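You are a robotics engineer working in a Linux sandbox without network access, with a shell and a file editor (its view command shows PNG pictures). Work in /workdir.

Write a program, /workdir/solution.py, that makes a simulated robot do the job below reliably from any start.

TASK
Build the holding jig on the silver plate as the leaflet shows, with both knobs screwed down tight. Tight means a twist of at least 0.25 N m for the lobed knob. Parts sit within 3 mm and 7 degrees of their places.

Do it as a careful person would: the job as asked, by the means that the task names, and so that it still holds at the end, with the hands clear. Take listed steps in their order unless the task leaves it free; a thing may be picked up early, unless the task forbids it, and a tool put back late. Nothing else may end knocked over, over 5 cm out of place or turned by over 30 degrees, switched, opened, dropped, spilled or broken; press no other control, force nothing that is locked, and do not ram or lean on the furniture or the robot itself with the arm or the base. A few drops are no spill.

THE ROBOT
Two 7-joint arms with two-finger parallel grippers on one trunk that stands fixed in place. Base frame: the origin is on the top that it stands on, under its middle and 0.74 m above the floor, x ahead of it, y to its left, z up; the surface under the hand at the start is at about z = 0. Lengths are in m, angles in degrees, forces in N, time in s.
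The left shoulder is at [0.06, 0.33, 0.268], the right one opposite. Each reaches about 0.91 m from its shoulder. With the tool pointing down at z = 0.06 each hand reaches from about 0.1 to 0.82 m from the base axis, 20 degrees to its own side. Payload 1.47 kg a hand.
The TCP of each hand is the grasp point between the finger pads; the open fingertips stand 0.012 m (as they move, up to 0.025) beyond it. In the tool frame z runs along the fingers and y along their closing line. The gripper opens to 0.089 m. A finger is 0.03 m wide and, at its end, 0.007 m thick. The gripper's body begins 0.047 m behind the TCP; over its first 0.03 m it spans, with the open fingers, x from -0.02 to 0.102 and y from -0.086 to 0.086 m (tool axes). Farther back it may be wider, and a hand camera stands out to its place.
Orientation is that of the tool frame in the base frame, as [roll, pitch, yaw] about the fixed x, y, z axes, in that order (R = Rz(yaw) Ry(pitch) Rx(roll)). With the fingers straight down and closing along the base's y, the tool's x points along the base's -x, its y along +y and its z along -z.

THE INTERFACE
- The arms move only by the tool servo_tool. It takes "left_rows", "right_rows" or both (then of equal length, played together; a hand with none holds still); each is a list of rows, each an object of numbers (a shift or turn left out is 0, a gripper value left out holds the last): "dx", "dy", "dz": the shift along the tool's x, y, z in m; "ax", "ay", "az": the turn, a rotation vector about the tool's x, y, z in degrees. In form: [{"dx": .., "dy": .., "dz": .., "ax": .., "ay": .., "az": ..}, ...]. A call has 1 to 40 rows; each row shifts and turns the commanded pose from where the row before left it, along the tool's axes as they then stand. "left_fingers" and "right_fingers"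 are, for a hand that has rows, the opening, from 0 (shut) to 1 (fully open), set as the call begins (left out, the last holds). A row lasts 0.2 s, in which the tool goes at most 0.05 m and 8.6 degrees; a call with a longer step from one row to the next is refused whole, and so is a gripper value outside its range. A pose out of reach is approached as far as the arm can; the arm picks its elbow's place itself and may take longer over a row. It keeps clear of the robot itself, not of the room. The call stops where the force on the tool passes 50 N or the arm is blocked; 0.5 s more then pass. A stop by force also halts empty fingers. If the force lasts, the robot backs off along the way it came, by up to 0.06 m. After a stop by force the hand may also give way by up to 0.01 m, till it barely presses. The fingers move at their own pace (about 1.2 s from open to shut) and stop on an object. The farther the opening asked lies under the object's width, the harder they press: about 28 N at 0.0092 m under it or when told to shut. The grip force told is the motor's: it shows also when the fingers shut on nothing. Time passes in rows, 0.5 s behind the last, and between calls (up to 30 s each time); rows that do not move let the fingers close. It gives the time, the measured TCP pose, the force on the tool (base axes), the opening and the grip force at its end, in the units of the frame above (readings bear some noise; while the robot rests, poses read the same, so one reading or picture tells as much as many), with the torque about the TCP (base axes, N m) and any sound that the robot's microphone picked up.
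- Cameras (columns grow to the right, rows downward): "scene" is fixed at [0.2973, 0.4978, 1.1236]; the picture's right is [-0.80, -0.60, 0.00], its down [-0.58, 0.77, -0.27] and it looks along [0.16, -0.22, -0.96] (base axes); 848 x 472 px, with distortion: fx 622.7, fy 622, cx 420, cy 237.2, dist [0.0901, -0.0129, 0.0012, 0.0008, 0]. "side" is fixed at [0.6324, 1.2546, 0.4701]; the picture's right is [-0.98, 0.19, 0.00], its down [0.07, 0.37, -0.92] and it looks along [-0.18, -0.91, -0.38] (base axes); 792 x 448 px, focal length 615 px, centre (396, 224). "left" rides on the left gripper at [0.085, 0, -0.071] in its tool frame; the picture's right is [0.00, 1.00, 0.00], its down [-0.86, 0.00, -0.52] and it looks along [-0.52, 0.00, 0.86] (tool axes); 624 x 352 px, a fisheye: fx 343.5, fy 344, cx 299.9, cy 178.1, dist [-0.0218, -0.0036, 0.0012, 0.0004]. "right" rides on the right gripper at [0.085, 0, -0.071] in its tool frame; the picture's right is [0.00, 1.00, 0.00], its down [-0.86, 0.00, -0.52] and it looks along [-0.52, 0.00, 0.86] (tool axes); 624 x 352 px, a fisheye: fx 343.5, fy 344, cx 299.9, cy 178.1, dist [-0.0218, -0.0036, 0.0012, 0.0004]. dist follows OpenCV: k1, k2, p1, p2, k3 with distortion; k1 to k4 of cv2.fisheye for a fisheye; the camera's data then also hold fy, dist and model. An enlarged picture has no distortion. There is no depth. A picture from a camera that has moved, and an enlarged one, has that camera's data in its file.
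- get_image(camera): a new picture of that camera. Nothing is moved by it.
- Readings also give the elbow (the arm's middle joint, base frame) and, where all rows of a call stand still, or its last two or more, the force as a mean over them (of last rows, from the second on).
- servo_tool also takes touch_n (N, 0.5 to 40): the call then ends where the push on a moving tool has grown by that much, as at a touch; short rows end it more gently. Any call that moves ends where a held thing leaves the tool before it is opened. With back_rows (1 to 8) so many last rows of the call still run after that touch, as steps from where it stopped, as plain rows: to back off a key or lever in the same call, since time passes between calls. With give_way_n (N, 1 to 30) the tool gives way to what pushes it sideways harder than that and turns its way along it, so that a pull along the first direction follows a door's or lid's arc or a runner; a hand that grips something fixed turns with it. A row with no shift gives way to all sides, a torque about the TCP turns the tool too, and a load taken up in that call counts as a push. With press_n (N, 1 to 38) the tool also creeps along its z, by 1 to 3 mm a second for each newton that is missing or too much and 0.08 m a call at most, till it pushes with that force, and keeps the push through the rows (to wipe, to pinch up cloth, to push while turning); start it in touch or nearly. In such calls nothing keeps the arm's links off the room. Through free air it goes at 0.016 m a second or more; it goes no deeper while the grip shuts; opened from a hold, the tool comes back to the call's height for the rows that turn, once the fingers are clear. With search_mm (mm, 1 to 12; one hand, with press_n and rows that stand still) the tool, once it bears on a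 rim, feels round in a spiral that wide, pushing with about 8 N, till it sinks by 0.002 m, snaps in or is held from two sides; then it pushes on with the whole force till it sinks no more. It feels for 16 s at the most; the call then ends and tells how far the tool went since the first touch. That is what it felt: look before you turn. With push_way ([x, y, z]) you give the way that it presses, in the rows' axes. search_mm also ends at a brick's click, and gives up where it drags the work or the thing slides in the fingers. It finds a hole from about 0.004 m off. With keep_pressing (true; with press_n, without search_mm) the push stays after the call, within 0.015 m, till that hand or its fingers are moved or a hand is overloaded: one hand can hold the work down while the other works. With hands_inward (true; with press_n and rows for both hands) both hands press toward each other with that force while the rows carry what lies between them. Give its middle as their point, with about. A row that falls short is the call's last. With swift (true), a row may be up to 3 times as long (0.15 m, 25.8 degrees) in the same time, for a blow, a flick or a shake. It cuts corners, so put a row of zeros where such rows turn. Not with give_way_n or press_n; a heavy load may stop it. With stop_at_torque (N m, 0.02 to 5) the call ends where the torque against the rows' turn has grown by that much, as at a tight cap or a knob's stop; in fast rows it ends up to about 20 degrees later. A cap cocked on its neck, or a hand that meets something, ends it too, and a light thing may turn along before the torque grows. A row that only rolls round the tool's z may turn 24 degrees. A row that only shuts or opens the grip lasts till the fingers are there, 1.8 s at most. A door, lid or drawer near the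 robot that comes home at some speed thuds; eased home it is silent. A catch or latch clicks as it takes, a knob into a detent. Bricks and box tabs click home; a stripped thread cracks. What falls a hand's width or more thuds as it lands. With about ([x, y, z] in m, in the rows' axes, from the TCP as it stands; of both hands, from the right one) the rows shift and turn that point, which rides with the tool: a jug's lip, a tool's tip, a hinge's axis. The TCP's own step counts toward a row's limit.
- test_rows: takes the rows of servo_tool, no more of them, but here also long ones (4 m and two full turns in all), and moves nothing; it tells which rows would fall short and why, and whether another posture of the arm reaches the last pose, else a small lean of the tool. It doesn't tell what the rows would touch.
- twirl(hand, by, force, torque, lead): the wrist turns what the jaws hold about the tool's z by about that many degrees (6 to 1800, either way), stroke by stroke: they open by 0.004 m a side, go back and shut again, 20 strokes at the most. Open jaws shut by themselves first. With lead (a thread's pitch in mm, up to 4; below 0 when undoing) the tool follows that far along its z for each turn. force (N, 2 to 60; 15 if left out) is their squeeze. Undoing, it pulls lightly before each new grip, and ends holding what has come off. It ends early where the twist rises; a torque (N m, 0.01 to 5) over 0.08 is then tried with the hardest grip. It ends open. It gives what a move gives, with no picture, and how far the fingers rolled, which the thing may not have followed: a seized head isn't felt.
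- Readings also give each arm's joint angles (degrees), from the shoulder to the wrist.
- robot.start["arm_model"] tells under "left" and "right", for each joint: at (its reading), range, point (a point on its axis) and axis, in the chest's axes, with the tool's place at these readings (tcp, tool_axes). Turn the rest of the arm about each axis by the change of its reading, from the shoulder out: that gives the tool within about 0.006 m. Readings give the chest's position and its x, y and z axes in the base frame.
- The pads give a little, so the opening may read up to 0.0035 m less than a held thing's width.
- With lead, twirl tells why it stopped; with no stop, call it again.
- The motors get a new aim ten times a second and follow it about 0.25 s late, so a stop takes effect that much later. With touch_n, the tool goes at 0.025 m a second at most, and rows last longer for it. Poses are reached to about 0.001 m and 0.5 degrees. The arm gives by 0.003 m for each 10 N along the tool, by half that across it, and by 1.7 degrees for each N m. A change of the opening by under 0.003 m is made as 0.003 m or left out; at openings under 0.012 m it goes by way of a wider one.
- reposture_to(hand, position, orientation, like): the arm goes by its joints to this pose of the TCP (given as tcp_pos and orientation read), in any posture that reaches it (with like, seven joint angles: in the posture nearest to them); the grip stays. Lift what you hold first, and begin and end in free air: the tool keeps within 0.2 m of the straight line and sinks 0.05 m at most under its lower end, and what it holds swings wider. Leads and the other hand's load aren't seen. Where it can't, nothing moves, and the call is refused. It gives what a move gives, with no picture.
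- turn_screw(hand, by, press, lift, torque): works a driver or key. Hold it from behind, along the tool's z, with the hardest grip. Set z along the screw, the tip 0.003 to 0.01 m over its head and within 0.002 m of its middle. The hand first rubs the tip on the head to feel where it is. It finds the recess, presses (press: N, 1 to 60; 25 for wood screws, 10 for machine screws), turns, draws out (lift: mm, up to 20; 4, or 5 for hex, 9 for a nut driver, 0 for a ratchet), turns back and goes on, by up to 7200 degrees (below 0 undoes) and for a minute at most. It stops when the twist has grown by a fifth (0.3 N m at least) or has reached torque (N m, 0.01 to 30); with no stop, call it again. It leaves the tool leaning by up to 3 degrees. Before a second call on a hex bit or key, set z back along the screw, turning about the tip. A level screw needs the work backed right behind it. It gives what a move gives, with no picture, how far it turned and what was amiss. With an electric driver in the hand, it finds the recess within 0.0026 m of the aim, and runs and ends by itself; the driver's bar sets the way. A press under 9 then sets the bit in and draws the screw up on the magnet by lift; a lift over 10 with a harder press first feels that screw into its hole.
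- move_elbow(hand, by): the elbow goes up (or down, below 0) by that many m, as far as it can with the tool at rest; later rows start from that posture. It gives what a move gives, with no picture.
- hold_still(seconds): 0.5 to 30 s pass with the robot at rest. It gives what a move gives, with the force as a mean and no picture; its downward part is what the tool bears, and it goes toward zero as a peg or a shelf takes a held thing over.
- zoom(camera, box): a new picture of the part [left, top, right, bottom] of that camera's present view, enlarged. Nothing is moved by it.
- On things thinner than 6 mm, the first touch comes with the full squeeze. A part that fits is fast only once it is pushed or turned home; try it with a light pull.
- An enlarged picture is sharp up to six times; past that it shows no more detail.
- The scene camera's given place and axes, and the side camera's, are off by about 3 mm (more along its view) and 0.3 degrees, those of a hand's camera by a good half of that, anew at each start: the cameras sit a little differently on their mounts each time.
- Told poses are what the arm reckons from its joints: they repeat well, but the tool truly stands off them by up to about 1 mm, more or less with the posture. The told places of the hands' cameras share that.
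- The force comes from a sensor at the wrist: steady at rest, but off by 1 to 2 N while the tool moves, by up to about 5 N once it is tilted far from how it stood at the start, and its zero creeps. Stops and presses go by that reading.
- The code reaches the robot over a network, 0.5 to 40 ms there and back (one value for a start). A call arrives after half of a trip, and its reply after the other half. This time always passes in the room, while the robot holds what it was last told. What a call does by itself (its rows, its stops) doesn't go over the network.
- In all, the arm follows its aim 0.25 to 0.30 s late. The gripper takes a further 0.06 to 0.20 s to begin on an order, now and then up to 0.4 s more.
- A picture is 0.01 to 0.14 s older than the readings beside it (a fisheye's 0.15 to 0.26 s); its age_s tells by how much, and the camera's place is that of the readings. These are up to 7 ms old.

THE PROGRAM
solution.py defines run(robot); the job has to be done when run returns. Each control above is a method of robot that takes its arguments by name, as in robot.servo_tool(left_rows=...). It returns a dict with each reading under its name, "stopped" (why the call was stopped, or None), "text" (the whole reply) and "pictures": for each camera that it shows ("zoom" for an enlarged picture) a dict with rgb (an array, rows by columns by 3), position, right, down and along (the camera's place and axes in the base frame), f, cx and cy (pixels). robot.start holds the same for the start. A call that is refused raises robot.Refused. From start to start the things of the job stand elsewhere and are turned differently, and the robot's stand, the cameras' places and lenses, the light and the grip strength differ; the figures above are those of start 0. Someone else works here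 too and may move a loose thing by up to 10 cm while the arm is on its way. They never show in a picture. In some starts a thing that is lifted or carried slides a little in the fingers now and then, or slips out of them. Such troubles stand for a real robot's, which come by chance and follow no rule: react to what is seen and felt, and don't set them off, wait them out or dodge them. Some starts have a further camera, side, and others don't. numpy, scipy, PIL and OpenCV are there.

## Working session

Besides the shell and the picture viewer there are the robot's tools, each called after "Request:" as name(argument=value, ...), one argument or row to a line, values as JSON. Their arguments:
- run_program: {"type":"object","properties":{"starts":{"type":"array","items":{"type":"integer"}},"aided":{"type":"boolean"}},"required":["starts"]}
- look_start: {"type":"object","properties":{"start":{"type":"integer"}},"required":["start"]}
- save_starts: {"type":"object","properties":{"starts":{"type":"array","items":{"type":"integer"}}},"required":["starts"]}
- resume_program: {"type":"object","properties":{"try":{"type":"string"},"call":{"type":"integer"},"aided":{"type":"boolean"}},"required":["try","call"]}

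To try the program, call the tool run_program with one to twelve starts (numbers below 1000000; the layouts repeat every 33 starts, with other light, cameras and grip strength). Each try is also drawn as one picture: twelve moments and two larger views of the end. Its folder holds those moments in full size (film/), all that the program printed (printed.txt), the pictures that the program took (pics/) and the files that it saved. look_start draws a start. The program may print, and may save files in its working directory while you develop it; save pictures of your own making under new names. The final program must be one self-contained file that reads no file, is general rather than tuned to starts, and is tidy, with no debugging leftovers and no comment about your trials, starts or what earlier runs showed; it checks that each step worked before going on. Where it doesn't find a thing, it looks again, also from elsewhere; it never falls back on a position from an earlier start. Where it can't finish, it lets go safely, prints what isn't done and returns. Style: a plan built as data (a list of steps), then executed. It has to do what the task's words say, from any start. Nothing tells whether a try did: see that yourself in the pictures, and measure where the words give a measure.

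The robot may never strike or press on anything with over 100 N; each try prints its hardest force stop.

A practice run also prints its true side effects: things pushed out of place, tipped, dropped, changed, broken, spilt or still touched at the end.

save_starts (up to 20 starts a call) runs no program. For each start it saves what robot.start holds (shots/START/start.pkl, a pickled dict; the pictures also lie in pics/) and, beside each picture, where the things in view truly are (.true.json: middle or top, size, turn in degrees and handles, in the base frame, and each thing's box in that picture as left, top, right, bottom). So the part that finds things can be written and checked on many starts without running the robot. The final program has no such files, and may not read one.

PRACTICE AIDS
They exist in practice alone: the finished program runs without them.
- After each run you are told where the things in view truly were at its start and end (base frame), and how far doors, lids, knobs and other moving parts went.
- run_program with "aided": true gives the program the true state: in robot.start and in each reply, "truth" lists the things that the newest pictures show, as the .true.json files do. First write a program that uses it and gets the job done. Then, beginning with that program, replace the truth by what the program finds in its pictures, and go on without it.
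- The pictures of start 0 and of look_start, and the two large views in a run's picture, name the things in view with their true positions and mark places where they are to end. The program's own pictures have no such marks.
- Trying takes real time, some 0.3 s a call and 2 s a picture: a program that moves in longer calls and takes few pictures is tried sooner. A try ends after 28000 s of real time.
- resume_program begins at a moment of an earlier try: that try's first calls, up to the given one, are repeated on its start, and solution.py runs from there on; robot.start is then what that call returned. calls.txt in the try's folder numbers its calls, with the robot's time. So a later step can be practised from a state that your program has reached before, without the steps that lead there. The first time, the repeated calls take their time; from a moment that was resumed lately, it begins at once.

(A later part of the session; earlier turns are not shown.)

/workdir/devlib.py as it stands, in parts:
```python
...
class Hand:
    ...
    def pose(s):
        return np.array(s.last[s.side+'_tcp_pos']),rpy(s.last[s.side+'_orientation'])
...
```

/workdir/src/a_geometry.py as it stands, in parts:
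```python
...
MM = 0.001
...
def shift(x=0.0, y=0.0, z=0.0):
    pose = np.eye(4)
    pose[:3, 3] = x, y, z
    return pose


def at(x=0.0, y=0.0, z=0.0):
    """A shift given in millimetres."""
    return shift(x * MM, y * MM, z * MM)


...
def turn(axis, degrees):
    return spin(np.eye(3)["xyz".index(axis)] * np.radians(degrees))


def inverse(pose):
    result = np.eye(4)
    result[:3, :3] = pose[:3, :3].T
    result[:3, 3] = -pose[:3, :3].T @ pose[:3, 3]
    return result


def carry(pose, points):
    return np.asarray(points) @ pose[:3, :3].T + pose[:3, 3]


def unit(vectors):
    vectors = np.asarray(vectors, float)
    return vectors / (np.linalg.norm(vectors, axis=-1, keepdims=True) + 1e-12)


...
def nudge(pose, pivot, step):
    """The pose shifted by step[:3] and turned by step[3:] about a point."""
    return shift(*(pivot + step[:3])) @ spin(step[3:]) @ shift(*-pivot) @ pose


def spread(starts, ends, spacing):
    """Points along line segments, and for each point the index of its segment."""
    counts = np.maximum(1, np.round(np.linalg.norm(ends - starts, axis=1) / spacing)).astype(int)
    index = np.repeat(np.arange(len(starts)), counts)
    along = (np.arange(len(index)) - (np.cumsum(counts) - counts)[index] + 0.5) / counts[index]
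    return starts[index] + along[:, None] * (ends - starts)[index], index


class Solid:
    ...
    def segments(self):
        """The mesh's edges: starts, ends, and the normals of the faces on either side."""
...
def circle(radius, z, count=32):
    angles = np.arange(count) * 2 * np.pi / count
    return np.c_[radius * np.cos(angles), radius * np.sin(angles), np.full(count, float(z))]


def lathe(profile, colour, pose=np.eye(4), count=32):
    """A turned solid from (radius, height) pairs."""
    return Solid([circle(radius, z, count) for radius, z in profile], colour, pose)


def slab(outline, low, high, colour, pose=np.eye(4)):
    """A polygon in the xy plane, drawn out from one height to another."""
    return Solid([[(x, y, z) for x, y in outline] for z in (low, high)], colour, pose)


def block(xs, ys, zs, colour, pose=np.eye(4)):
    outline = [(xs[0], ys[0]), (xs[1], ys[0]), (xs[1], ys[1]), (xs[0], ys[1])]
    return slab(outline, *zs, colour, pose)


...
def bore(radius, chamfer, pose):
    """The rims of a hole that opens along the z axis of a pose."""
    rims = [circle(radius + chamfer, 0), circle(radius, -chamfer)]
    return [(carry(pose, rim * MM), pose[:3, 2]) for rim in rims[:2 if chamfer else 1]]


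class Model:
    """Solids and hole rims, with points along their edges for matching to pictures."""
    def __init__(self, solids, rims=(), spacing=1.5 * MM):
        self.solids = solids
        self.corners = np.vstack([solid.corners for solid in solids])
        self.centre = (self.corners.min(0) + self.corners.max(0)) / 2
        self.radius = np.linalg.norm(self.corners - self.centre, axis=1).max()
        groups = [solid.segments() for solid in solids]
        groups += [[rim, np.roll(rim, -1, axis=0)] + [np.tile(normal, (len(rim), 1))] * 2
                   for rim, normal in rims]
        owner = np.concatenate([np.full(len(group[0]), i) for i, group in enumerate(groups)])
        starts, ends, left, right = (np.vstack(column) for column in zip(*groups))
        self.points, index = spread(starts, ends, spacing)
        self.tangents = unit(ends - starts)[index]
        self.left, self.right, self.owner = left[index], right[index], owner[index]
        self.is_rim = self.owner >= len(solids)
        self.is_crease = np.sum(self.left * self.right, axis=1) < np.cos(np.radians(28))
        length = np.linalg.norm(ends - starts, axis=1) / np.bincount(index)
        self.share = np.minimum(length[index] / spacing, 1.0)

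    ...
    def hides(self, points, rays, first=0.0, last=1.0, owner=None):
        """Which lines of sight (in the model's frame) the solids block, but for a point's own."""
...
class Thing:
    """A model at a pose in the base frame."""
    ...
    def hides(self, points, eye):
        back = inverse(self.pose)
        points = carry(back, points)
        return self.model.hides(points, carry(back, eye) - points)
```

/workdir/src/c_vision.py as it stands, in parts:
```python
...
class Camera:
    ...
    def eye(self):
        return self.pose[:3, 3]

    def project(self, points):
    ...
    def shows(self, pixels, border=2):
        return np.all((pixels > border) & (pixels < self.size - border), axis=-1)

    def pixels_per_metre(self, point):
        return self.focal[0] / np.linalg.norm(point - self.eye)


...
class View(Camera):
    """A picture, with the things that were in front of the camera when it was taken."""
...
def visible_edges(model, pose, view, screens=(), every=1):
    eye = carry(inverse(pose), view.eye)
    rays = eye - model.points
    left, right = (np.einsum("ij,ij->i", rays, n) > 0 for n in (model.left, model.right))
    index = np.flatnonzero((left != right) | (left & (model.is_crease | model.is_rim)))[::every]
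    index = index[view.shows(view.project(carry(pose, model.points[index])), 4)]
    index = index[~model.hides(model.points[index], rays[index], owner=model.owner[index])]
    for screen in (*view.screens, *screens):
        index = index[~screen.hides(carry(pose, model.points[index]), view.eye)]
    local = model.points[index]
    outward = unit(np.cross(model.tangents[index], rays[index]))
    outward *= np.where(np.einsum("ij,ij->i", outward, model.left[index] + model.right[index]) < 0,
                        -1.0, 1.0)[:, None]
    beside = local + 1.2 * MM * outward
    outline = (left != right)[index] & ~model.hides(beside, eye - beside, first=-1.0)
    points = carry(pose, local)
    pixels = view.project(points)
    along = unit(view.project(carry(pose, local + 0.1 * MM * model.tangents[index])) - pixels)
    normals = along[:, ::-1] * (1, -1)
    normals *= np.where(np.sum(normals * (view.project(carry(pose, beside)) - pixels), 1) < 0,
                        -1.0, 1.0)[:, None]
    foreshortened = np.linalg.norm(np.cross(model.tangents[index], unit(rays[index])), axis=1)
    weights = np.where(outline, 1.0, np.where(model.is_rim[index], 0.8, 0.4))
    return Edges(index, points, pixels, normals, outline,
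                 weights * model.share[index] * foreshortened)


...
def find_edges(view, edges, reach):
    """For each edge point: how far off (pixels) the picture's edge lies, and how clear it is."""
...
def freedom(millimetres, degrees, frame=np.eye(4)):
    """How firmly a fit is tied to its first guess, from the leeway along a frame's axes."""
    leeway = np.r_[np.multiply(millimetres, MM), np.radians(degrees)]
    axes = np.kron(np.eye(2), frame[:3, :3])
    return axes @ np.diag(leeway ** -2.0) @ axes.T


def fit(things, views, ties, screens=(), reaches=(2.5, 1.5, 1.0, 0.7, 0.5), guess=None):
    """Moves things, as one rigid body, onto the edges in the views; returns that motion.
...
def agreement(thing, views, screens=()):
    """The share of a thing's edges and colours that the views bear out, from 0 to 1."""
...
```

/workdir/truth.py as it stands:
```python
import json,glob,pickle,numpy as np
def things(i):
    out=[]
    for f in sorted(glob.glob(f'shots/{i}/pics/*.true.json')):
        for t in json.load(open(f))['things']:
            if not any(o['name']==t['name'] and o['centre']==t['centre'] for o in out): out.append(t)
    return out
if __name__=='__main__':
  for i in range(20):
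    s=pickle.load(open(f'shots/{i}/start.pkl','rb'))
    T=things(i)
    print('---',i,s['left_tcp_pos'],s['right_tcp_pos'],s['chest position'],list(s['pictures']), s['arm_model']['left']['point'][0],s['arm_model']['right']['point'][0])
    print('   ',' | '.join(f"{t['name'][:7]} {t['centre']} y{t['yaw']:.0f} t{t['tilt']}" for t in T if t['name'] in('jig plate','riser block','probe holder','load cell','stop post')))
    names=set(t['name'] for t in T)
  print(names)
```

Request:
run_program(
  starts=[1,3,5,7,8,13,16],
)

```text
start 1: the program ran to its end; ended at 19 s after 9 calls; force stops 0; side effects: none; picture: runs/007_start1/film.png
truly, at the start (base frame, m): jig plate middle [0.454, 0.338, 0.06], turned -135.0 degrees; riser block middle [0.8, 0.45, 0.021], turned 41.0 degrees; load cell middle [0.677, 0.554, 0.029], turned -135.0 degrees; rest pad middle [0.564, 0.531, 0.029], turned -135.0 degrees; probe holder middle [0.695, 0.401, 0.017], turned 136.0 degrees; touch probe middle [0.632, 0.509, 0.041], turned -135.0 degrees; stop post middle [0.59, 0.467, 0.047], turned -135.0 degrees; clamp tower middle [0.779, 0.562, 0.057], turned -135.0 degrees; clamp arm middle [0.737, 0.614, 0.032], turned -135.0 degrees; brass washer middle [0.688, 0.655, 0.032], turned -135.0 degrees; riser block middle [0.349, 0.046, 0.021], turned -38.0 degrees; load cell middle [0.25, 0.127, 0.029], turned -135.0 degrees; rest pad middle [0.136, 0.104, 0.029], turned -135.0 degrees; probe holder middle [0.262, -0.025, 0.024], turned -179.0 degrees; touch probe middle [0.205, 0.082, 0.041], turned -135.0 degrees; stop post middle [0.163, 0.04, 0.047], turned -135.0 degrees
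truly, at the end (base frame, m): jig plate middle [0.454, 0.338, 0.06], turned -135.0 degrees; riser block middle [0.8, 0.45, 0.021], turned 41.0 degrees; load cell middle [0.677, 0.554, 0.029], turned -135.0 degrees; rest pad middle [0.564, 0.531, 0.029], turned -135.0 degrees; probe holder middle [0.695, 0.401, 0.017], turned 136.0 degrees; touch probe middle [0.632, 0.509, 0.041], turned -135.0 degrees; stop post middle [0.59, 0.467, 0.047], turned -135.0 degrees; clamp tower middle [0.779, 0.562, 0.057], turned -135.0 degrees; clamp arm middle [0.737, 0.614, 0.032], turned -135.0 degrees; brass washer middle [0.688, 0.655, 0.032], turned -135.0 degrees; riser block middle [0.349, 0.046, 0.021], turned -38.0 degrees; load cell middle [0.25, 0.127, 0.029], turned -135.0 degrees; rest pad middle [0.136, 0.104, 0.029], turned -135.0 degrees; probe holder middle [0.262, -0.025, 0.024], turned -179.0 degrees; touch probe middle [0.205, 0.082, 0.041], turned -135.0 degrees; stop post middle [0.163, 0.04, 0.047], turned -135.0 degrees
[-95. -19.   0. 116.  -0.  83.  -0.] [-49. -25. -36. 115. -14.  85.  14.] 10.1
[-40. -31.   0. 133.   0.  53.  -0.] [-24. -32. -12. 133. -10.  53.   8.] 13.4
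[ -0. -31.   0. 133.   0.  53.  -0.] [ -2. -31.   1. 133.   1.  53.  -1.] 16.0
[ 45. -31.   0. 133.   0.  53.  -0.] [ 24. -32.  17. 132.  13.  54. -10.] 19.1

start 3: the program ran to its end; ended at 19 s after 9 calls; force stops 0; side effects: none; picture: runs/007_start3/film.png
truly, at the start (base frame, m): jig plate middle [0.427, 0.375, 0.06], turned 136.0 degrees; riser block middle [0.676, 0.358, 0.021], turned -36.0 degrees; load cell middle [0.676, 0.562, 0.029], turned -130.0 degrees; rest pad middle [0.565, 0.529, 0.029], turned -130.0 degrees; probe holder middle [0.73, 0.446, 0.017], turned -123.0 degrees; touch probe middle [0.636, 0.513, 0.041], turned -130.0 degrees; stop post middle [0.597, 0.467, 0.047], turned -130.0 degrees; clamp tower middle [0.776, 0.58, 0.057], turned -130.0 degrees; clamp arm middle [0.73, 0.628, 0.032], turned -130.0 degrees; brass washer middle [0.677, 0.664, 0.032], turned -130.0 degrees; riser block middle [0.23, -0.087, 0.021], turned -44.0 degrees; load cell middle [0.373, 0.022, 0.016], turned -97.0 degrees; rest pad middle [0.124, 0.101, 0.029], turned -131.0 degrees; probe holder middle [0.312, -0.008, 0.017], turned 164.0 degrees; touch probe middle [0.194, 0.084, 0.041], turned -131.0 degrees; stop post middle [0.155, 0.039, 0.047], turned -131.0 degrees
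truly, at the end (base frame, m): jig plate middle [0.427, 0.375, 0.06], turned 136.0 degrees; riser block middle [0.676, 0.358, 0.021], turned -36.0 degrees; load cell middle [0.676, 0.562, 0.029], turned -130.0 degrees; rest pad middle [0.565, 0.529, 0.029], turned -130.0 degrees; probe holder middle [0.73, 0.446, 0.017], turned -123.0 degrees; touch probe middle [0.636, 0.513, 0.041], turned -130.0 degrees; stop post middle [0.597, 0.467, 0.047], turned -130.0 degrees; clamp tower middle [0.776, 0.58, 0.057], turned -130.0 degrees; clamp arm middle [0.73, 0.628, 0.032], turned -130.0 degrees; brass washer middle [0.677, 0.664, 0.032], turned -130.0 degrees; riser block middle [0.23, -0.087, 0.021], turned -44.0 degrees; load cell middle [0.373, 0.022, 0.016], turned -97.0 degrees; rest pad middle [0.124, 0.101, 0.029], turned -131.0 degrees; probe holder middle [0.312, -0.008, 0.017], turned 164.0 degrees; touch probe middle [0.194, 0.084, 0.041], turned -131.0 degrees; stop post middle [0.155, 0.039, 0.047], turned -131.0 degrees
[-95. -19.   0. 116.  -0.  83.  -0.] [-65. -21. -24. 116.  -9.  84.   8.] 9.9
[-40. -31.   0. 133.   0.  53.  -0.] [-39. -31.  -1. 132.  -1.  53.   1.] 13.1
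[ -0. -31.   0. 133.   0.  53.  -0.] [-15. -32.  12. 133.  10.  54.  -8.] 15.7
[ 45. -31.   0. 133.   0.  53.  -0.] [ 10. -35.  27. 132.  23.  57. -18.] 18.7

start 5: the program ran to its end; ended at 19 s after 9 calls; force stops 0; side effects: none; picture: runs/007_start5/film.png
truly, at the start (base frame, m): jig plate middle [0.433, 0.364, 0.06], turned -55.0 degrees; riser block middle [0.718, 0.375, 0.021], turned -27.0 degrees; load cell middle [0.68, 0.577, 0.029], turned -128.0 degrees; rest pad middle [0.571, 0.541, 0.029], turned -128.0 degrees; probe holder middle [0.755, 0.405, 0.017], turned -27.0 degrees; touch probe middle [0.642, 0.527, 0.041], turned -128.0 degrees; stop post middle [0.605, 0.48, 0.047], turned -128.0 degrees; clamp tower middle [0.781, 0.598, 0.057], turned -128.0 degrees; clamp arm middle [0.733, 0.644, 0.032], turned -128.0 degrees; brass washer middle [0.679, 0.679, 0.032], turned -128.0 degrees; riser block middle [0.269, -0.031, 0.021], turned 28.0 degrees; load cell middle [0.327, 0.003, 0.016], turned 145.0 degrees; rest pad middle [0.089, 0.137, 0.029], turned -145.0 degrees; probe holder middle [0.403, 0.079, 0.017], turned 161.0 degrees; touch probe middle [0.153, 0.104, 0.041], turned -145.0 degrees; stop post middle [0.104, 0.069, 0.047], turned -145.0 degrees
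truly, at the end (base frame, m): jig plate middle [0.433, 0.364, 0.06], turned -55.0 degrees; riser block middle [0.718, 0.375, 0.021], turned -27.0 degrees; load cell middle [0.68, 0.577, 0.029], turned -128.0 degrees; rest pad middle [0.571, 0.541, 0.029], turned -128.0 degrees; probe holder middle [0.755, 0.405, 0.017], turned -27.0 degrees; touch probe middle [0.642, 0.527, 0.041], turned -128.0 degrees; stop post middle [0.605, 0.48, 0.047], turned -128.0 degrees; clamp tower middle [0.781, 0.598, 0.057], turned -128.0 degrees; clamp arm middle [0.733, 0.644, 0.032], turned -128.0 degrees; brass washer middle [0.679, 0.679, 0.032], turned -128.0 degrees; riser block middle [0.269, -0.031, 0.021], turned 28.0 degrees; load cell middle [0.327, 0.003, 0.016], turned 145.0 degrees; rest pad middle [0.089, 0.137, 0.029], turned -145.0 degrees; probe holder middle [0.403, 0.079, 0.017], turned 161.0 degrees; touch probe middle [0.153, 0.104, 0.041], turned -145.0 degrees; stop post middle [0.104, 0.069, 0.047], turned -145.0 degrees
[-95. -19.   0. 116.  -0.  83.  -0.] [-64. -21. -25. 116.  -9.  84.   9.] 10.3
[-40. -31.   0. 133.   0.  53.  -0.] [-36. -31.  -3. 133.  -2.  53.   2.] 13.7
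[ -0. -31.   0. 133.   0.  53.  -0.] [-14. -31.  11. 132.   9.  54.  -7.] 16.3
[ 45. -31.   0. 133.   0.  53.  -0.] [ 11. -35.  26. 132.  22.  56. -17.] 19.2

start 7: the program ran to its end; ended at 19 s after 9 calls; force stops 0; side effects: none; picture: runs/007_start7/film.png
truly, at the start (base frame, m): jig plate middle [0.489, 0.373, 0.06], turned -135.0 degrees; riser block middle [0.795, 0.463, 0.021], turned 12.0 degrees; load cell middle [0.711, 0.602, 0.029], turned -136.0 degrees; rest pad middle [0.597, 0.582, 0.029], turned -136.0 degrees; probe holder middle [0.712, 0.448, 0.024], turned -133.0 degrees; touch probe middle [0.665, 0.559, 0.041], turned -136.0 degrees; stop post middle [0.622, 0.517, 0.047], turned -136.0 degrees; clamp tower middle [0.813, 0.608, 0.057], turned -136.0 degrees; clamp arm middle [0.773, 0.661, 0.032], turned -136.0 degrees; brass washer middle [0.725, 0.704, 0.032], turned -136.0 degrees; riser block middle [0.341, 0.018, 0.021], turned 106.0 degrees; load cell middle [0.274, -0.045, 0.016], turned 156.0 degrees; rest pad middle [0.129, 0.191, 0.029], turned -152.0 degrees; probe holder middle [0.452, 0.095, 0.017], turned 110.0 degrees; touch probe middle [0.188, 0.15, 0.041], turned -152.0 degrees; stop post middle [0.135, 0.122, 0.047], turned -152.0 degrees
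truly, at the end (base frame, m): jig plate middle [0.489, 0.373, 0.06], turned -135.0 degrees; riser block middle [0.795, 0.463, 0.021], turned 12.0 degrees; load cell middle [0.711, 0.602, 0.029], turned -136.0 degrees; rest pad middle [0.597, 0.582, 0.029], turned -136.0 degrees; probe holder middle [0.712, 0.448, 0.024], turned -133.0 degrees; touch probe middle [0.665, 0.559, 0.041], turned -136.0 degrees; stop post middle [0.622, 0.517, 0.047], turned -136.0 degrees; clamp tower middle [0.813, 0.608, 0.057], turned -136.0 degrees; clamp arm middle [0.773, 0.661, 0.032], turned -136.0 degrees; brass washer middle [0.725, 0.704, 0.032], turned -136.0 degrees; riser block middle [0.341, 0.018, 0.021], turned 106.0 degrees; load cell middle [0.274, -0.045, 0.016], turned 156.0 degrees; rest pad middle [0.129, 0.191, 0.029], turned -152.0 degrees; probe holder middle [0.452, 0.095, 0.017], turned 110.0 degrees; touch probe middle [0.188, 0.15, 0.041], turned -152.0 degrees; stop post middle [0.135, 0.122, 0.047], turned -152.0 degrees
[-95. -19.   0. 116.  -0.  83.  -0.] [-64. -21. -25. 116.  -9.  84.   9.] 9.7
[-40. -31.   0. 133.   0.  53.  -0.] [-36. -31.  -3. 133.  -2.  53.   2.] 13.1
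[ -0. -31.   0. 133.   0.  53.  -0.] [-14. -31.  11. 132.   9.  54.  -6.] 15.7
[ 45. -31.   0. 133.   0.  53.  -0.] [ 12. -35.  26. 132.  21.  56. -17.] 18.6

start 8: the program ran to its end; ended at 19 s after 9 calls; force stops 0; side effects: none; picture: runs/007_start8/film.png
truly, at the start (base frame, m): jig plate middle [0.419, 0.303, 0.06], turned -135.0 degrees; riser block middle [0.689, 0.383, 0.021], turned 32.0 degrees; load cell middle [0.629, 0.53, 0.029], turned -133.0 degrees; rest pad middle [0.517, 0.503, 0.029], turned -133.0 degrees; probe holder middle [0.669, 0.478, 0.037], turned -133.0 degrees; touch probe middle [0.587, 0.484, 0.041], turned -133.0 degrees; stop post middle [0.546, 0.44, 0.047], turned -133.0 degrees; clamp tower middle [0.731, 0.543, 0.057], turned -133.0 degrees; clamp arm middle [0.687, 0.593, 0.032], turned -133.0 degrees; brass washer middle [0.636, 0.633, 0.032], turned -133.0 degrees; riser block middle [0.324, -0.008, 0.021], turned 30.0 degrees; load cell middle [0.268, -0.036, 0.016], turned -64.0 degrees; rest pad middle [0.101, 0.069, 0.029], turned -135.0 degrees; probe holder middle [0.252, 0.037, 0.037], turned -135.0 degrees; touch probe middle [0.17, 0.047, 0.041], turned -135.0 degrees; stop post middle [0.127, 0.004, 0.047], turned -135.0 degrees
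truly, at the end (base frame, m): jig plate middle [0.419, 0.303, 0.06], turned -135.0 degrees; riser block middle [0.689, 0.383, 0.021], turned 32.0 degrees; load cell middle [0.629, 0.53, 0.029], turned -133.0 degrees; rest pad middle [0.517, 0.503, 0.029], turned -133.0 degrees; probe holder middle [0.669, 0.478, 0.037], turned -133.0 degrees; touch probe middle [0.587, 0.484, 0.041], turned -133.0 degrees; stop post middle [0.546, 0.44, 0.047], turned -133.0 degrees; clamp tower middle [0.731, 0.543, 0.057], turned -133.0 degrees; clamp arm middle [0.687, 0.593, 0.032], turned -133.0 degrees; brass washer middle [0.636, 0.633, 0.032], turned -133.0 degrees; riser block middle [0.324, -0.008, 0.021], turned 30.0 degrees; load cell middle [0.268, -0.036, 0.016], turned -64.0 degrees; rest pad middle [0.101, 0.069, 0.029], turned -135.0 degrees; probe holder middle [0.252, 0.037, 0.037], turned -135.0 degrees; touch probe middle [0.17, 0.047, 0.041], turned -135.0 degrees; stop post middle [0.127, 0.004, 0.047], turned -135.0 degrees
[-95. -19.   0. 116.  -0.  83.  -0.] [-69. -21. -21. 116.  -7.  83.   7.] 10.7
[-40. -31.   0. 133.   0.  53.  -0.] [-42. -30.   2. 132.   1.  53.  -1.] 14.0
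[ -0. -31.   0. 133.   0.  53.  -0.] [-19. -32.  15. 133.  12.  54. -10.] 16.5
[ 45. -31.   0. 133.   0.  53.  -0.] [  6. -37.  30. 131.  26.  58. -20.] 19.2

start 13: the program ran to its end; ended at 19 s after 9 calls; force stops 0; side effects: none; picture: runs/007_start13/film.png
truly, at the start (base frame, m): jig plate middle [0.501, 0.33, 0.06], turned 140.0 degrees; riser block middle [0.678, 0.452, 0.032], turned -127.0 degrees; load cell middle [0.794, 0.439, 0.016], turned -19.0 degrees; rest pad middle [0.579, 0.533, 0.029], turned -127.0 degrees; probe holder middle [0.732, 0.521, 0.037], turned -127.0 degrees; touch probe middle [0.65, 0.52, 0.041], turned -127.0 degrees; stop post middle [0.613, 0.472, 0.047], turned -127.0 degrees; clamp tower middle [0.788, 0.592, 0.057], turned -127.0 degrees; clamp arm middle [0.74, 0.638, 0.032], turned -127.0 degrees; brass washer middle [0.686, 0.672, 0.032], turned -127.0 degrees; riser block middle [0.235, -0.069, 0.021], turned -136.0 degrees; load cell middle [0.234, 0.142, 0.029], turned -138.0 degrees; rest pad middle [0.12, 0.125, 0.029], turned -138.0 degrees; probe holder middle [0.379, -0.017, 0.017], turned 4.0 degrees; touch probe middle [0.187, 0.1, 0.041], turned -138.0 degrees; stop post middle [0.143, 0.059, 0.047], turned -138.0 degrees
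truly, at the end (base frame, m): jig plate middle [0.501, 0.33, 0.06], turned 140.0 degrees; riser block middle [0.678, 0.452, 0.032], turned -127.0 degrees; load cell middle [0.794, 0.439, 0.016], turned -19.0 degrees; rest pad middle [0.579, 0.533, 0.029], turned -127.0 degrees; probe holder middle [0.732, 0.521, 0.037], turned -127.0 degrees; touch probe middle [0.65, 0.52, 0.041], turned -127.0 degrees; stop post middle [0.613, 0.472, 0.047], turned -127.0 degrees; clamp tower middle [0.788, 0.592, 0.057], turned -127.0 degrees; clamp arm middle [0.74, 0.638, 0.032], turned -127.0 degrees; brass washer middle [0.686, 0.672, 0.032], turned -127.0 degrees; riser block middle [0.235, -0.069, 0.021], turned -136.0 degrees; load cell middle [0.234, 0.142, 0.029], turned -138.0 degrees; rest pad middle [0.12, 0.125, 0.029], turned -138.0 degrees; probe holder middle [0.379, -0.017, 0.017], turned 4.0 degrees; touch probe middle [0.187, 0.1, 0.041], turned -138.0 degrees; stop post middle [0.143, 0.059, 0.047], turned -138.0 degrees
[-95. -19.   0. 116.  -0.  83.  -0.] [-69. -20. -21. 116.  -7.  84.   7.] 10.2
[-40. -31.   0. 133.   0.  53.  -0.] [-42. -31.   2. 133.   1.  53.  -1.] 13.6
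[ -0. -31.   0. 133.   0.  53.  -0.] [-20. -32.  15. 132.  13.  54. -10.] 16.2
[ 45. -31.   0. 133.   0.  53.  -0.] [  6. -37.  30. 132.  26.  58. -20.] 19.3

start 16: the program ran to its end; ended at 20 s after 9 calls; force stops 0; side effects: none; picture: runs/007_start16/film.png
truly, at the start (base frame, m): jig plate middle [0.454, 0.338, 0.06], turned -135.0 degrees; riser block middle [0.802, 0.46, 0.021], turned 32.0 degrees; load cell middle [0.68, 0.571, 0.029], turned -138.0 degrees; rest pad middle [0.566, 0.554, 0.029], turned -138.0 degrees; probe holder middle [0.634, 0.348, 0.017], turned -59.0 degrees; touch probe middle [0.633, 0.529, 0.041], turned -138.0 degrees; stop post middle [0.588, 0.489, 0.047], turned -138.0 degrees; clamp tower middle [0.782, 0.573, 0.057], turned -138.0 degrees; clamp arm middle [0.744, 0.628, 0.032], turned -138.0 degrees; brass washer middle [0.697, 0.672, 0.032], turned -138.0 degrees; riser block middle [0.274, -0.059, 0.021], turned -109.0 degrees; load cell middle [0.358, 0.01, 0.016], turned -120.0 degrees; rest pad middle [0.112, 0.133, 0.029], turned -142.0 degrees; probe holder middle [0.258, 0.084, 0.037], turned -142.0 degrees; touch probe middle [0.177, 0.103, 0.041], turned -142.0 degrees; stop post middle [0.13, 0.066, 0.047], turned -142.0 degrees
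truly, at the end (base frame, m): jig plate middle [0.454, 0.338, 0.06], turned -135.0 degrees; riser block middle [0.802, 0.46, 0.021], turned 32.0 degrees; load cell middle [0.68, 0.571, 0.029], turned -138.0 degrees; rest pad middle [0.566, 0.554, 0.029], turned -138.0 degrees; probe holder middle [0.634, 0.348, 0.017], turned -59.0 degrees; touch probe middle [0.633, 0.529, 0.041], turned -138.0 degrees; stop post middle [0.588, 0.489, 0.047], turned -138.0 degrees; clamp tower middle [0.782, 0.573, 0.057], turned -138.0 degrees; clamp arm middle [0.744, 0.628, 0.032], turned -138.0 degrees; brass washer middle [0.697, 0.672, 0.032], turned -138.0 degrees; riser block middle [0.274, -0.059, 0.021], turned -109.0 degrees; load cell middle [0.358, 0.01, 0.016], turned -120.0 degrees; rest pad middle [0.112, 0.133, 0.029], turned -142.0 degrees; probe holder middle [0.258, 0.084, 0.037], turned -142.0 degrees; touch probe middle [0.177, 0.103, 0.041], turned -142.0 degrees; stop post middle [0.13, 0.066, 0.047], turned -142.0 degrees
[-95. -19.   0. 116.  -0.  83.  -0.] [-63. -21. -26. 116.  -9.  84.   9.] 10.8
[-40. -31.   0. 133.   0.  53.  -0.] [-38. -31.  -2. 133.  -2.  53.   1.] 14.3
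[ -0. -31.   0. 133.   0.  53.  -0.] [-14. -31.  11. 132.   9.  53.  -6.] 16.9
[ 45. -31.   0. 133.   0.  53.  -0.] [ 11. -35.  26. 132.  22.  57. -18.] 19.7
```

```bash
cd /workdir; cat > dimfit.py <<'E'
# dev: fit model dimensions to calibration shots
import pickle,sys,time
exec(open('src/a_geometry.py').read());exec(open('src/c_vision.py').read())
def tip(gap): return 0.012+np.sqrt(.055**2-(.035465-(.0888-gap)/2)**2)-.042
def fingers(gap):
    t=tip(gap)*1e3;h=gap*500;S=[]
    for s in (turn('z',0),turn('z',180)):
        S.append(block((-16,16),(h,h+7),(t-39,t+.5),'black',s))
        S.append(block((-10,10),(h+6,h+14.5),(t-50,t-7),'black',s))
        S.append(slab([(t-38,h+5),(t-39,h+20),(t-54,h+36),(t-64,min(h+53,87)),(-85,min(h+53,87)),(-85,10),(t-60,h-5)],-15,15,'black',s@turn('y',-90)))
    S.append(block((-21,21),(-53,53),(-100,-46),'pale'))
    return Model(S)
def toolpose(s):
    T=shift(*s['tcp']);T[:3,:3]=s['R'];return T
def draw(view,things,up=2,box=None,gamma=0.6,screens=(),colour=(0,0,255)):
    im=(255*(view.picture['rgb'][...,::-1]/255.)**gamma).astype(np.uint8)
    if box is None:
        P=np.vstack([view.project(carry(t.pose,t.model.corners)) for t in things]);c=(P.min(0)+P.max(0))/2;h=(P.max(0)-P.min(0)).max()/2*1.15
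        box=(c[0]-h,c[1]-h,c[0]+h,c[1]+h)
    size=up if up>20 else int((box[2]-box[0])*up);k=size/(box[2]-box[0])
    M=np.array([[k,0,(0.5-box[0])*k-0.5],[0,k,(0.5-box[1])*k-0.5]])
    im=cv2.warpAffine(im,M,(size,int((box[3]-box[1])*k)),flags=cv2.INTER_CUBIC)
    for t in things:
        e=visible_edges(t.model,t.pose,view,[o for o in things if o is not t]+list(screens))
        for p,o,w in zip((e.pixels-box[:2])*k-0.5,e.outline,e.weights):
            cv2.circle(im,(int(p[0]*16),int(p[1]*16)),14,colour if o else (0,255,0),-1,cv2.LINE_AA,4)
    return im
def sheet(ims,cols,out):
    h=max(i.shape[0] for i in ims);w=max(i.shape[1] for i in ims)
    M=np.zeros(((len(ims)+cols-1)//cols*h,cols*w,3),np.uint8)
    for k,i in enumerate(ims): M[k//cols*h:k//cols*h+i.shape[0],k%cols*w:k%cols*w+i.shape[1]]=i
    cv2.imwrite(out,M)
E
cat > plate_cal.py <<'E'
exec(open('dimfit.py').read())
def plate(d):
    z=d['z']
    S=[block((-d['a'],d['a']),(-d['b'],d['b']),(0,z),'pale')]
    S+=[lathe([(d['rs'],z),(d['rs'],d['top']-1.2),(d['rs']-1.2,d['top'])],'metal',at(s*d['sx'],d['ry']),16) for s in(-1,1)]
    R=[]
    for s in(-1,1):
        R+=bore(d['rp']-d['c'],d['c'],at(s*d['px'],d['py'],z))
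        for x,y in[(d['mx']-d['h'],d['ry']),(d['mx']+d['h'],d['ry']),(d['mx']-d['h'],d['hy']),(d['mx']+d['h'],d['hy']),(d['tx'],d['ry'])]:
            R+=bore(d['r']-d['c'],d['c'],at(s*x,y,z))
    return Model(S,R)
D=dict(z=15,a=135,b=85,rs=4,top=120,sx=100,ry=18,rp=5.3,c=1,px=44,py=71,mx=44,h=11,hy=-57,tx=115.5,r=4.3)
if __name__=='__main__':
    S=pickle.load(open('runs/006_start17/shots.pkl','rb'))[12:]
    M=plate(D);ims=[]
    for s in S[:6]:
        v=View(s,screens=[Thing(fingers(s['gap']),toolpose(s))])
        t=Thing(M,shift(.454,.338,0)@turn('z',-135))
        t0=time.time();m=fit([t],[v],freedom([3,3,1],[.3,.3,1]));t.pose=m@t.pose
        print(t.pose[:3,3].round(4),Rotation.from_matrix(t.pose[:3,:3]).as_euler('xyz',degrees=True).round(2),agreement(t,[v]),time.time()-t0)
        ims.append(draw(v,[t],1,(0,0,624,624),1))
    sheet(ims,3,'v/a.png')
E
python3 plate_cal.py
```

```text
[ 4.541e-01  3.377e-01 -1.000e-04] [ 4.0000e-02  0.0000e+00 -1.3504e+02] 0.6556945035823282 0.0506443977355957
[ 4.538e-01  3.369e-01 -2.000e-04] [ 4.0000e-02 -1.0000e-02 -1.3508e+02] 0.655236715532169 0.04609966278076172
[0.4534 0.3384 0.0008] [-2.300e-01 -5.000e-02 -1.349e+02] 0.8992681068379629 0.03946733474731445
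[4.541e-01 3.360e-01 3.000e-04] [ 2.0000e-02 -2.1000e-01 -1.3524e+02] 0.8745172458397263 0.046898603439331055
[0.4532 0.3377 0.0013] [ 2.5000e-01 -9.0000e-02 -1.3508e+02] 0.6480884514423837 0.0480496883392334
[0.4524 0.3365 0.0011] [   0.23   -0.22 -135.06] 0.7210402715033274 0.04711174964904785
```

View /workdir/v/a.png

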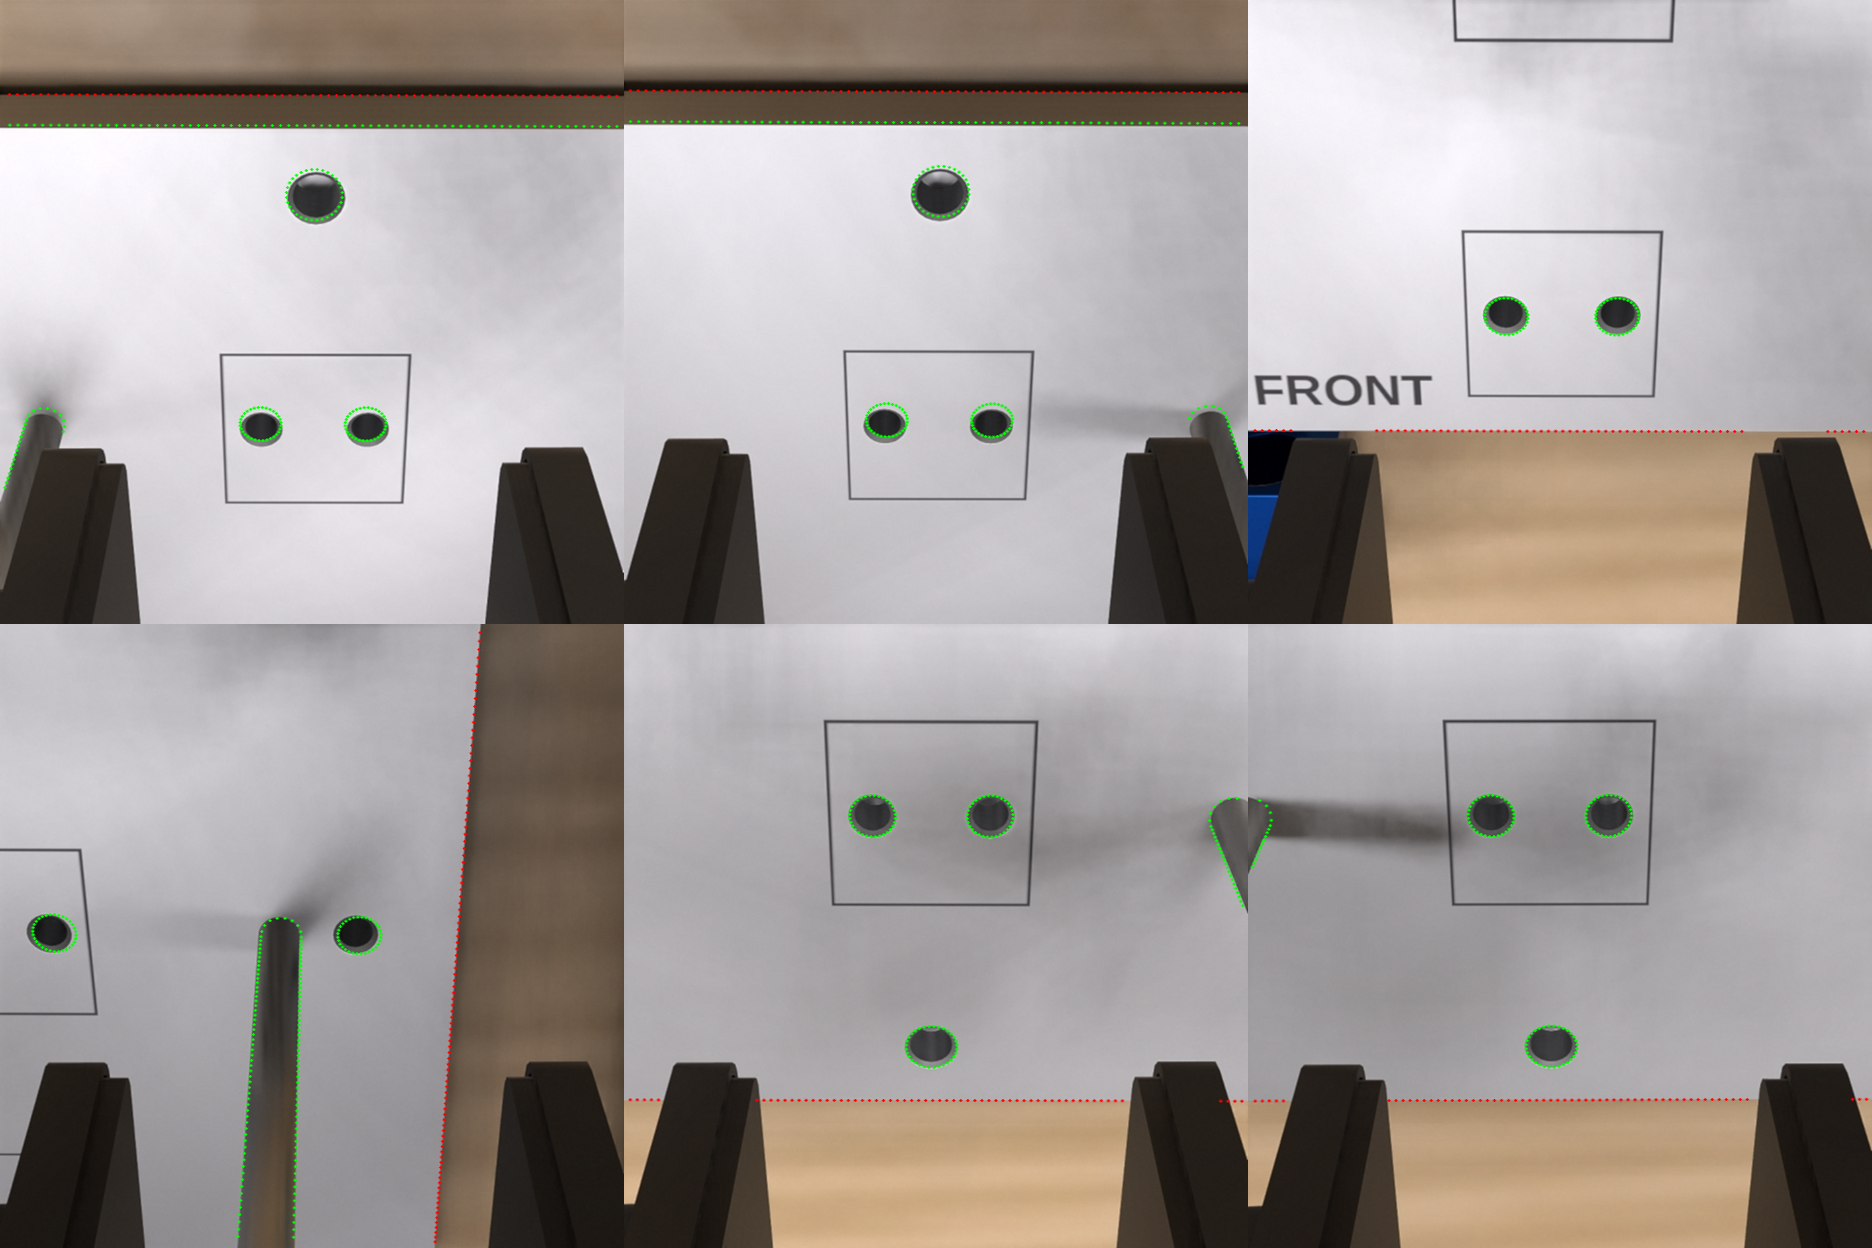

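```bash
cd /workdir; python3 - <<'E'
import re
s=open('src/c_vision.py').read()
s=s.replace('''    index = index[view.shows(view.project(carry(pose, model.points[index])), 4)]
    index = index[~model.hides(model.points[index], rays[index], owner=model.owner[index])]
''','''    points = carry(pose, model.points[index])
    index = index[view.shows(view.project(points), 4) & ((points[:, 2] > 1.5 * MM) | model.small)]
    starts = model.points[index] + 2 * MM * unit(rays[index]) * model.is_rim[index, None]
    index = index[~model.hides(starts, rays[index], owner=model.owner[index])]
''')
open('src/c_vision.py','w').write(s)
s=open('src/a_geometry.py').read()
s=s.replace('''        groups = [solid.segments() for solid in solids]
''','''        self.small = self.radius < 60 * MM
        groups = [solid.segments() for solid in solids]
''')
s=s.replace('''        self.points, index = spread(starts, ends, spacing)
''','''        self.points, index = spread(starts, ends, spacing)
        self.seg = (index, starts, ends)  # DEV
''')
open('src/a_geometry.py','w').write(s)
E
cat >> dimfit.py <<'E'
def P6(x): return nudge(np.eye(4),np.zeros(3),np.r_[np.asarray(x[:3])*MM,np.radians(x[3:])])
def bundle(build,D,free,obs,nuis,reaches=(1.5,1,.7,.5,.4),verbose=True,dprior=2.0):
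    """obs: list of (view, posefn(x)->pose of model relative to the view's given camera); nuis: sigma vector"""
    D=dict(D);D0=dict(D);x=np.zeros(len(nuis));nuis=np.array(nuis,float)
    for reach in reaches:
        M=build(D);meas=[]
        for v,fn in obs:
            e=visible_edges(M,fn(x),v);off,cl=find_edges(v,e,reach*MM)
            meas.append((M.seg[0][e.index],e.pixels+off[:,None]*e.normals,e.weights*cl,v.pixels_per_metre(e.points.mean(0))*MM if len(off) else 1))
        def res(M,x):
            out=[]
            for (v,fn),(k,pix,w,dens) in zip(obs,meas):
                T=fn(x);a=carry(T,M.seg[1][k]);b=carry(T,M.seg[2][k])
                if v.picture.get('model')=='fisheye':
                    ts=np.linspace(0,1,21);c=v.project(a[:,None]+ts[None,:,None]*(b-a)[:,None]);j=np.linalg.norm((c[:,1:]+c[:,:-1])/2-pix[:,None],axis=2).argmin(1);r=np.arange(len(j));a,b=c[r,j],c[r,j+1]
                else: a,b=v.project(a),v.project(b)
                t=unit(b-a);out.append(((pix-a)[:,0]*t[:,1]-(pix-a)[:,1]*t[:,0])/dens)
            return np.concatenate(out)
        w=np.concatenate([m[2] for m in meas]);r0=res(M,x);J=[]
        for k in free: J.append((res(build({**D,k:D[k]+.02}),x)-r0)/.02)
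        for i in range(len(x)):
            y=x.copy();y[i]+=.01;J.append((res(M,y)-r0)/.01)
        J=np.array(J).T;pr=np.r_[np.full(len(free),dprior),nuis]**-2.;cur=np.r_[[D[k]-D0[k] for k in free],x];st=np.zeros(len(cur))
        for it in range(8):
            W=w/(1+((r0+J@st)/(.35*reach))**2)**2/.3**2
            H=J.T*W@J+np.diag(pr);st=np.linalg.solve(H,-J.T*W@r0-pr*cur)
        for k,s in zip(free,st):D[k]+=s
        x=x+st[len(free):]
    sd=np.sqrt(np.diag(np.linalg.inv(H)))
    if verbose: print(' '.join(f'{k}={D[k]:.2f}({s:.2f})' for k,s in zip(free,sd)),'rms %.3f'%np.sqrt(np.sum(W*(r0+J@st)**2)/W.sum()))
    return D,x
def seen_by(v,X): 
    "motion of the world that stands for camera error X (in camera axes)"
    return v.pose@inverse(X)@inverse(v.pose)
E
cat > plate_cal2.py <<'E'
exec(open('plate_cal.py').read().split("if __name__")[0])
from truth import things
obs=[];nuis=[];idx={}
for k,f,sl in[(1,'004_start1',slice(0,7)),(4,'004_start4',slice(0,7)),(14,'004_start14',slice(0,7)),(19,'004_start19',slice(0,7)),(17,'006_start17',slice(12,20))]:
    S=pickle.load(open(f'runs/{f}/shots.pkl','rb'))[sl];t=[t for t in things(k) if t['name']=='jig plate'][0]
    T0=shift(*t['centre'][:2])@turn('z',t['yaw']);a=len(nuis);nuis+=[2,2,2,.2,.2,.2, 2,2,.3,.02,.02,1];idx[k]=[a]
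    for s in S:
        v=View(s,screens=[Thing(fingers(s['gap']),toolpose(s))]);b=len(nuis);nuis+=[.4,.4,.4,.08,.08,.08];idx[k].append(b)
        obs.append((v,lambda x,v=v,a=a,b=b,T0=T0:seen_by(v,P6(x[a:a+6]+x[b:b+6]))@T0@P6(x[a+6:a+12])))
def plate1(d):
    M=plate(d);return M
D,x=bundle(plate1,D,list(D),obs,nuis,reaches=(2.5,1.5,1,.7,.5))
for k,I in idx.items():
    print(k,'cam',x[I[0]:I[0]+6].round(2),'plate',x[I[0]+6:I[0]+12].round(2),'per view sd',np.std([x[b:b+6] for b in I[1:]],0).round(2))
M=plate(D)
sheet([draw(v,[Thing(M,fn(x))],1,(0,0,624,624),1) for v,fn in [obs[i] for i in(0,3,9,28,31,32)]],3,'v/a.png')
E
time python3 plate_cal2.py
```

```text
z=16.00(0.08) a=135.37(0.25) b=85.24(0.16) rs=3.95(0.01) top=118.49(0.23) sx=100.22(0.19) ry=18.03(0.04) rp=4.95(0.02) c=0.03(0.01) px=44.07(0.08) py=71.20(0.13) mx=44.12(0.08) h=11.02(0.02) hy=-57.13(0.11) tx=115.12(0.22) r=3.86(0.01) rms 0.066
1 cam [ 0.52 -0.88  0.88  0.08 -0.01 -0.03] plate [ 0.63 -0.13  0.03 -0.02 -0.03 -0.09] per view sd [0.17 0.23 0.41 0.05 0.07 0.08]
4 cam [-0.22 -1.82 -0.05  0.   -0.13 -0.09] plate [ 0.7   0.44  0.02  0.02  0.   -0.31] per view sd [0.34 0.68 0.61 0.17 0.05 0.05]
14 cam [-0.8  -0.83 -0.09 -0.04 -0.04  0.02] plate [-0.36 -0.15  0.01  0.01  0.03  0.23] per view sd [0.41 0.24 0.56 0.13 0.18 0.12]
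19 cam [-0.85 -0.76  3.61  0.14 -0.04 -0.01] plate [-0.46 -0.1   0.08 -0.02  0.03 -0.04] per view sd [0.24 0.16 0.77 0.06 0.12 0.1 ]
17 cam [-0.86 -0.62  2.02 -0.18  0.24 -0.05] plate [ 0.67  0.05  0.04  0.   -0.    0.04] per view sd [0.3  0.34 0.14 0.05 0.05 0.03]
real	0m24.710s
user	0m26.474s
sys	0m2.593s
```

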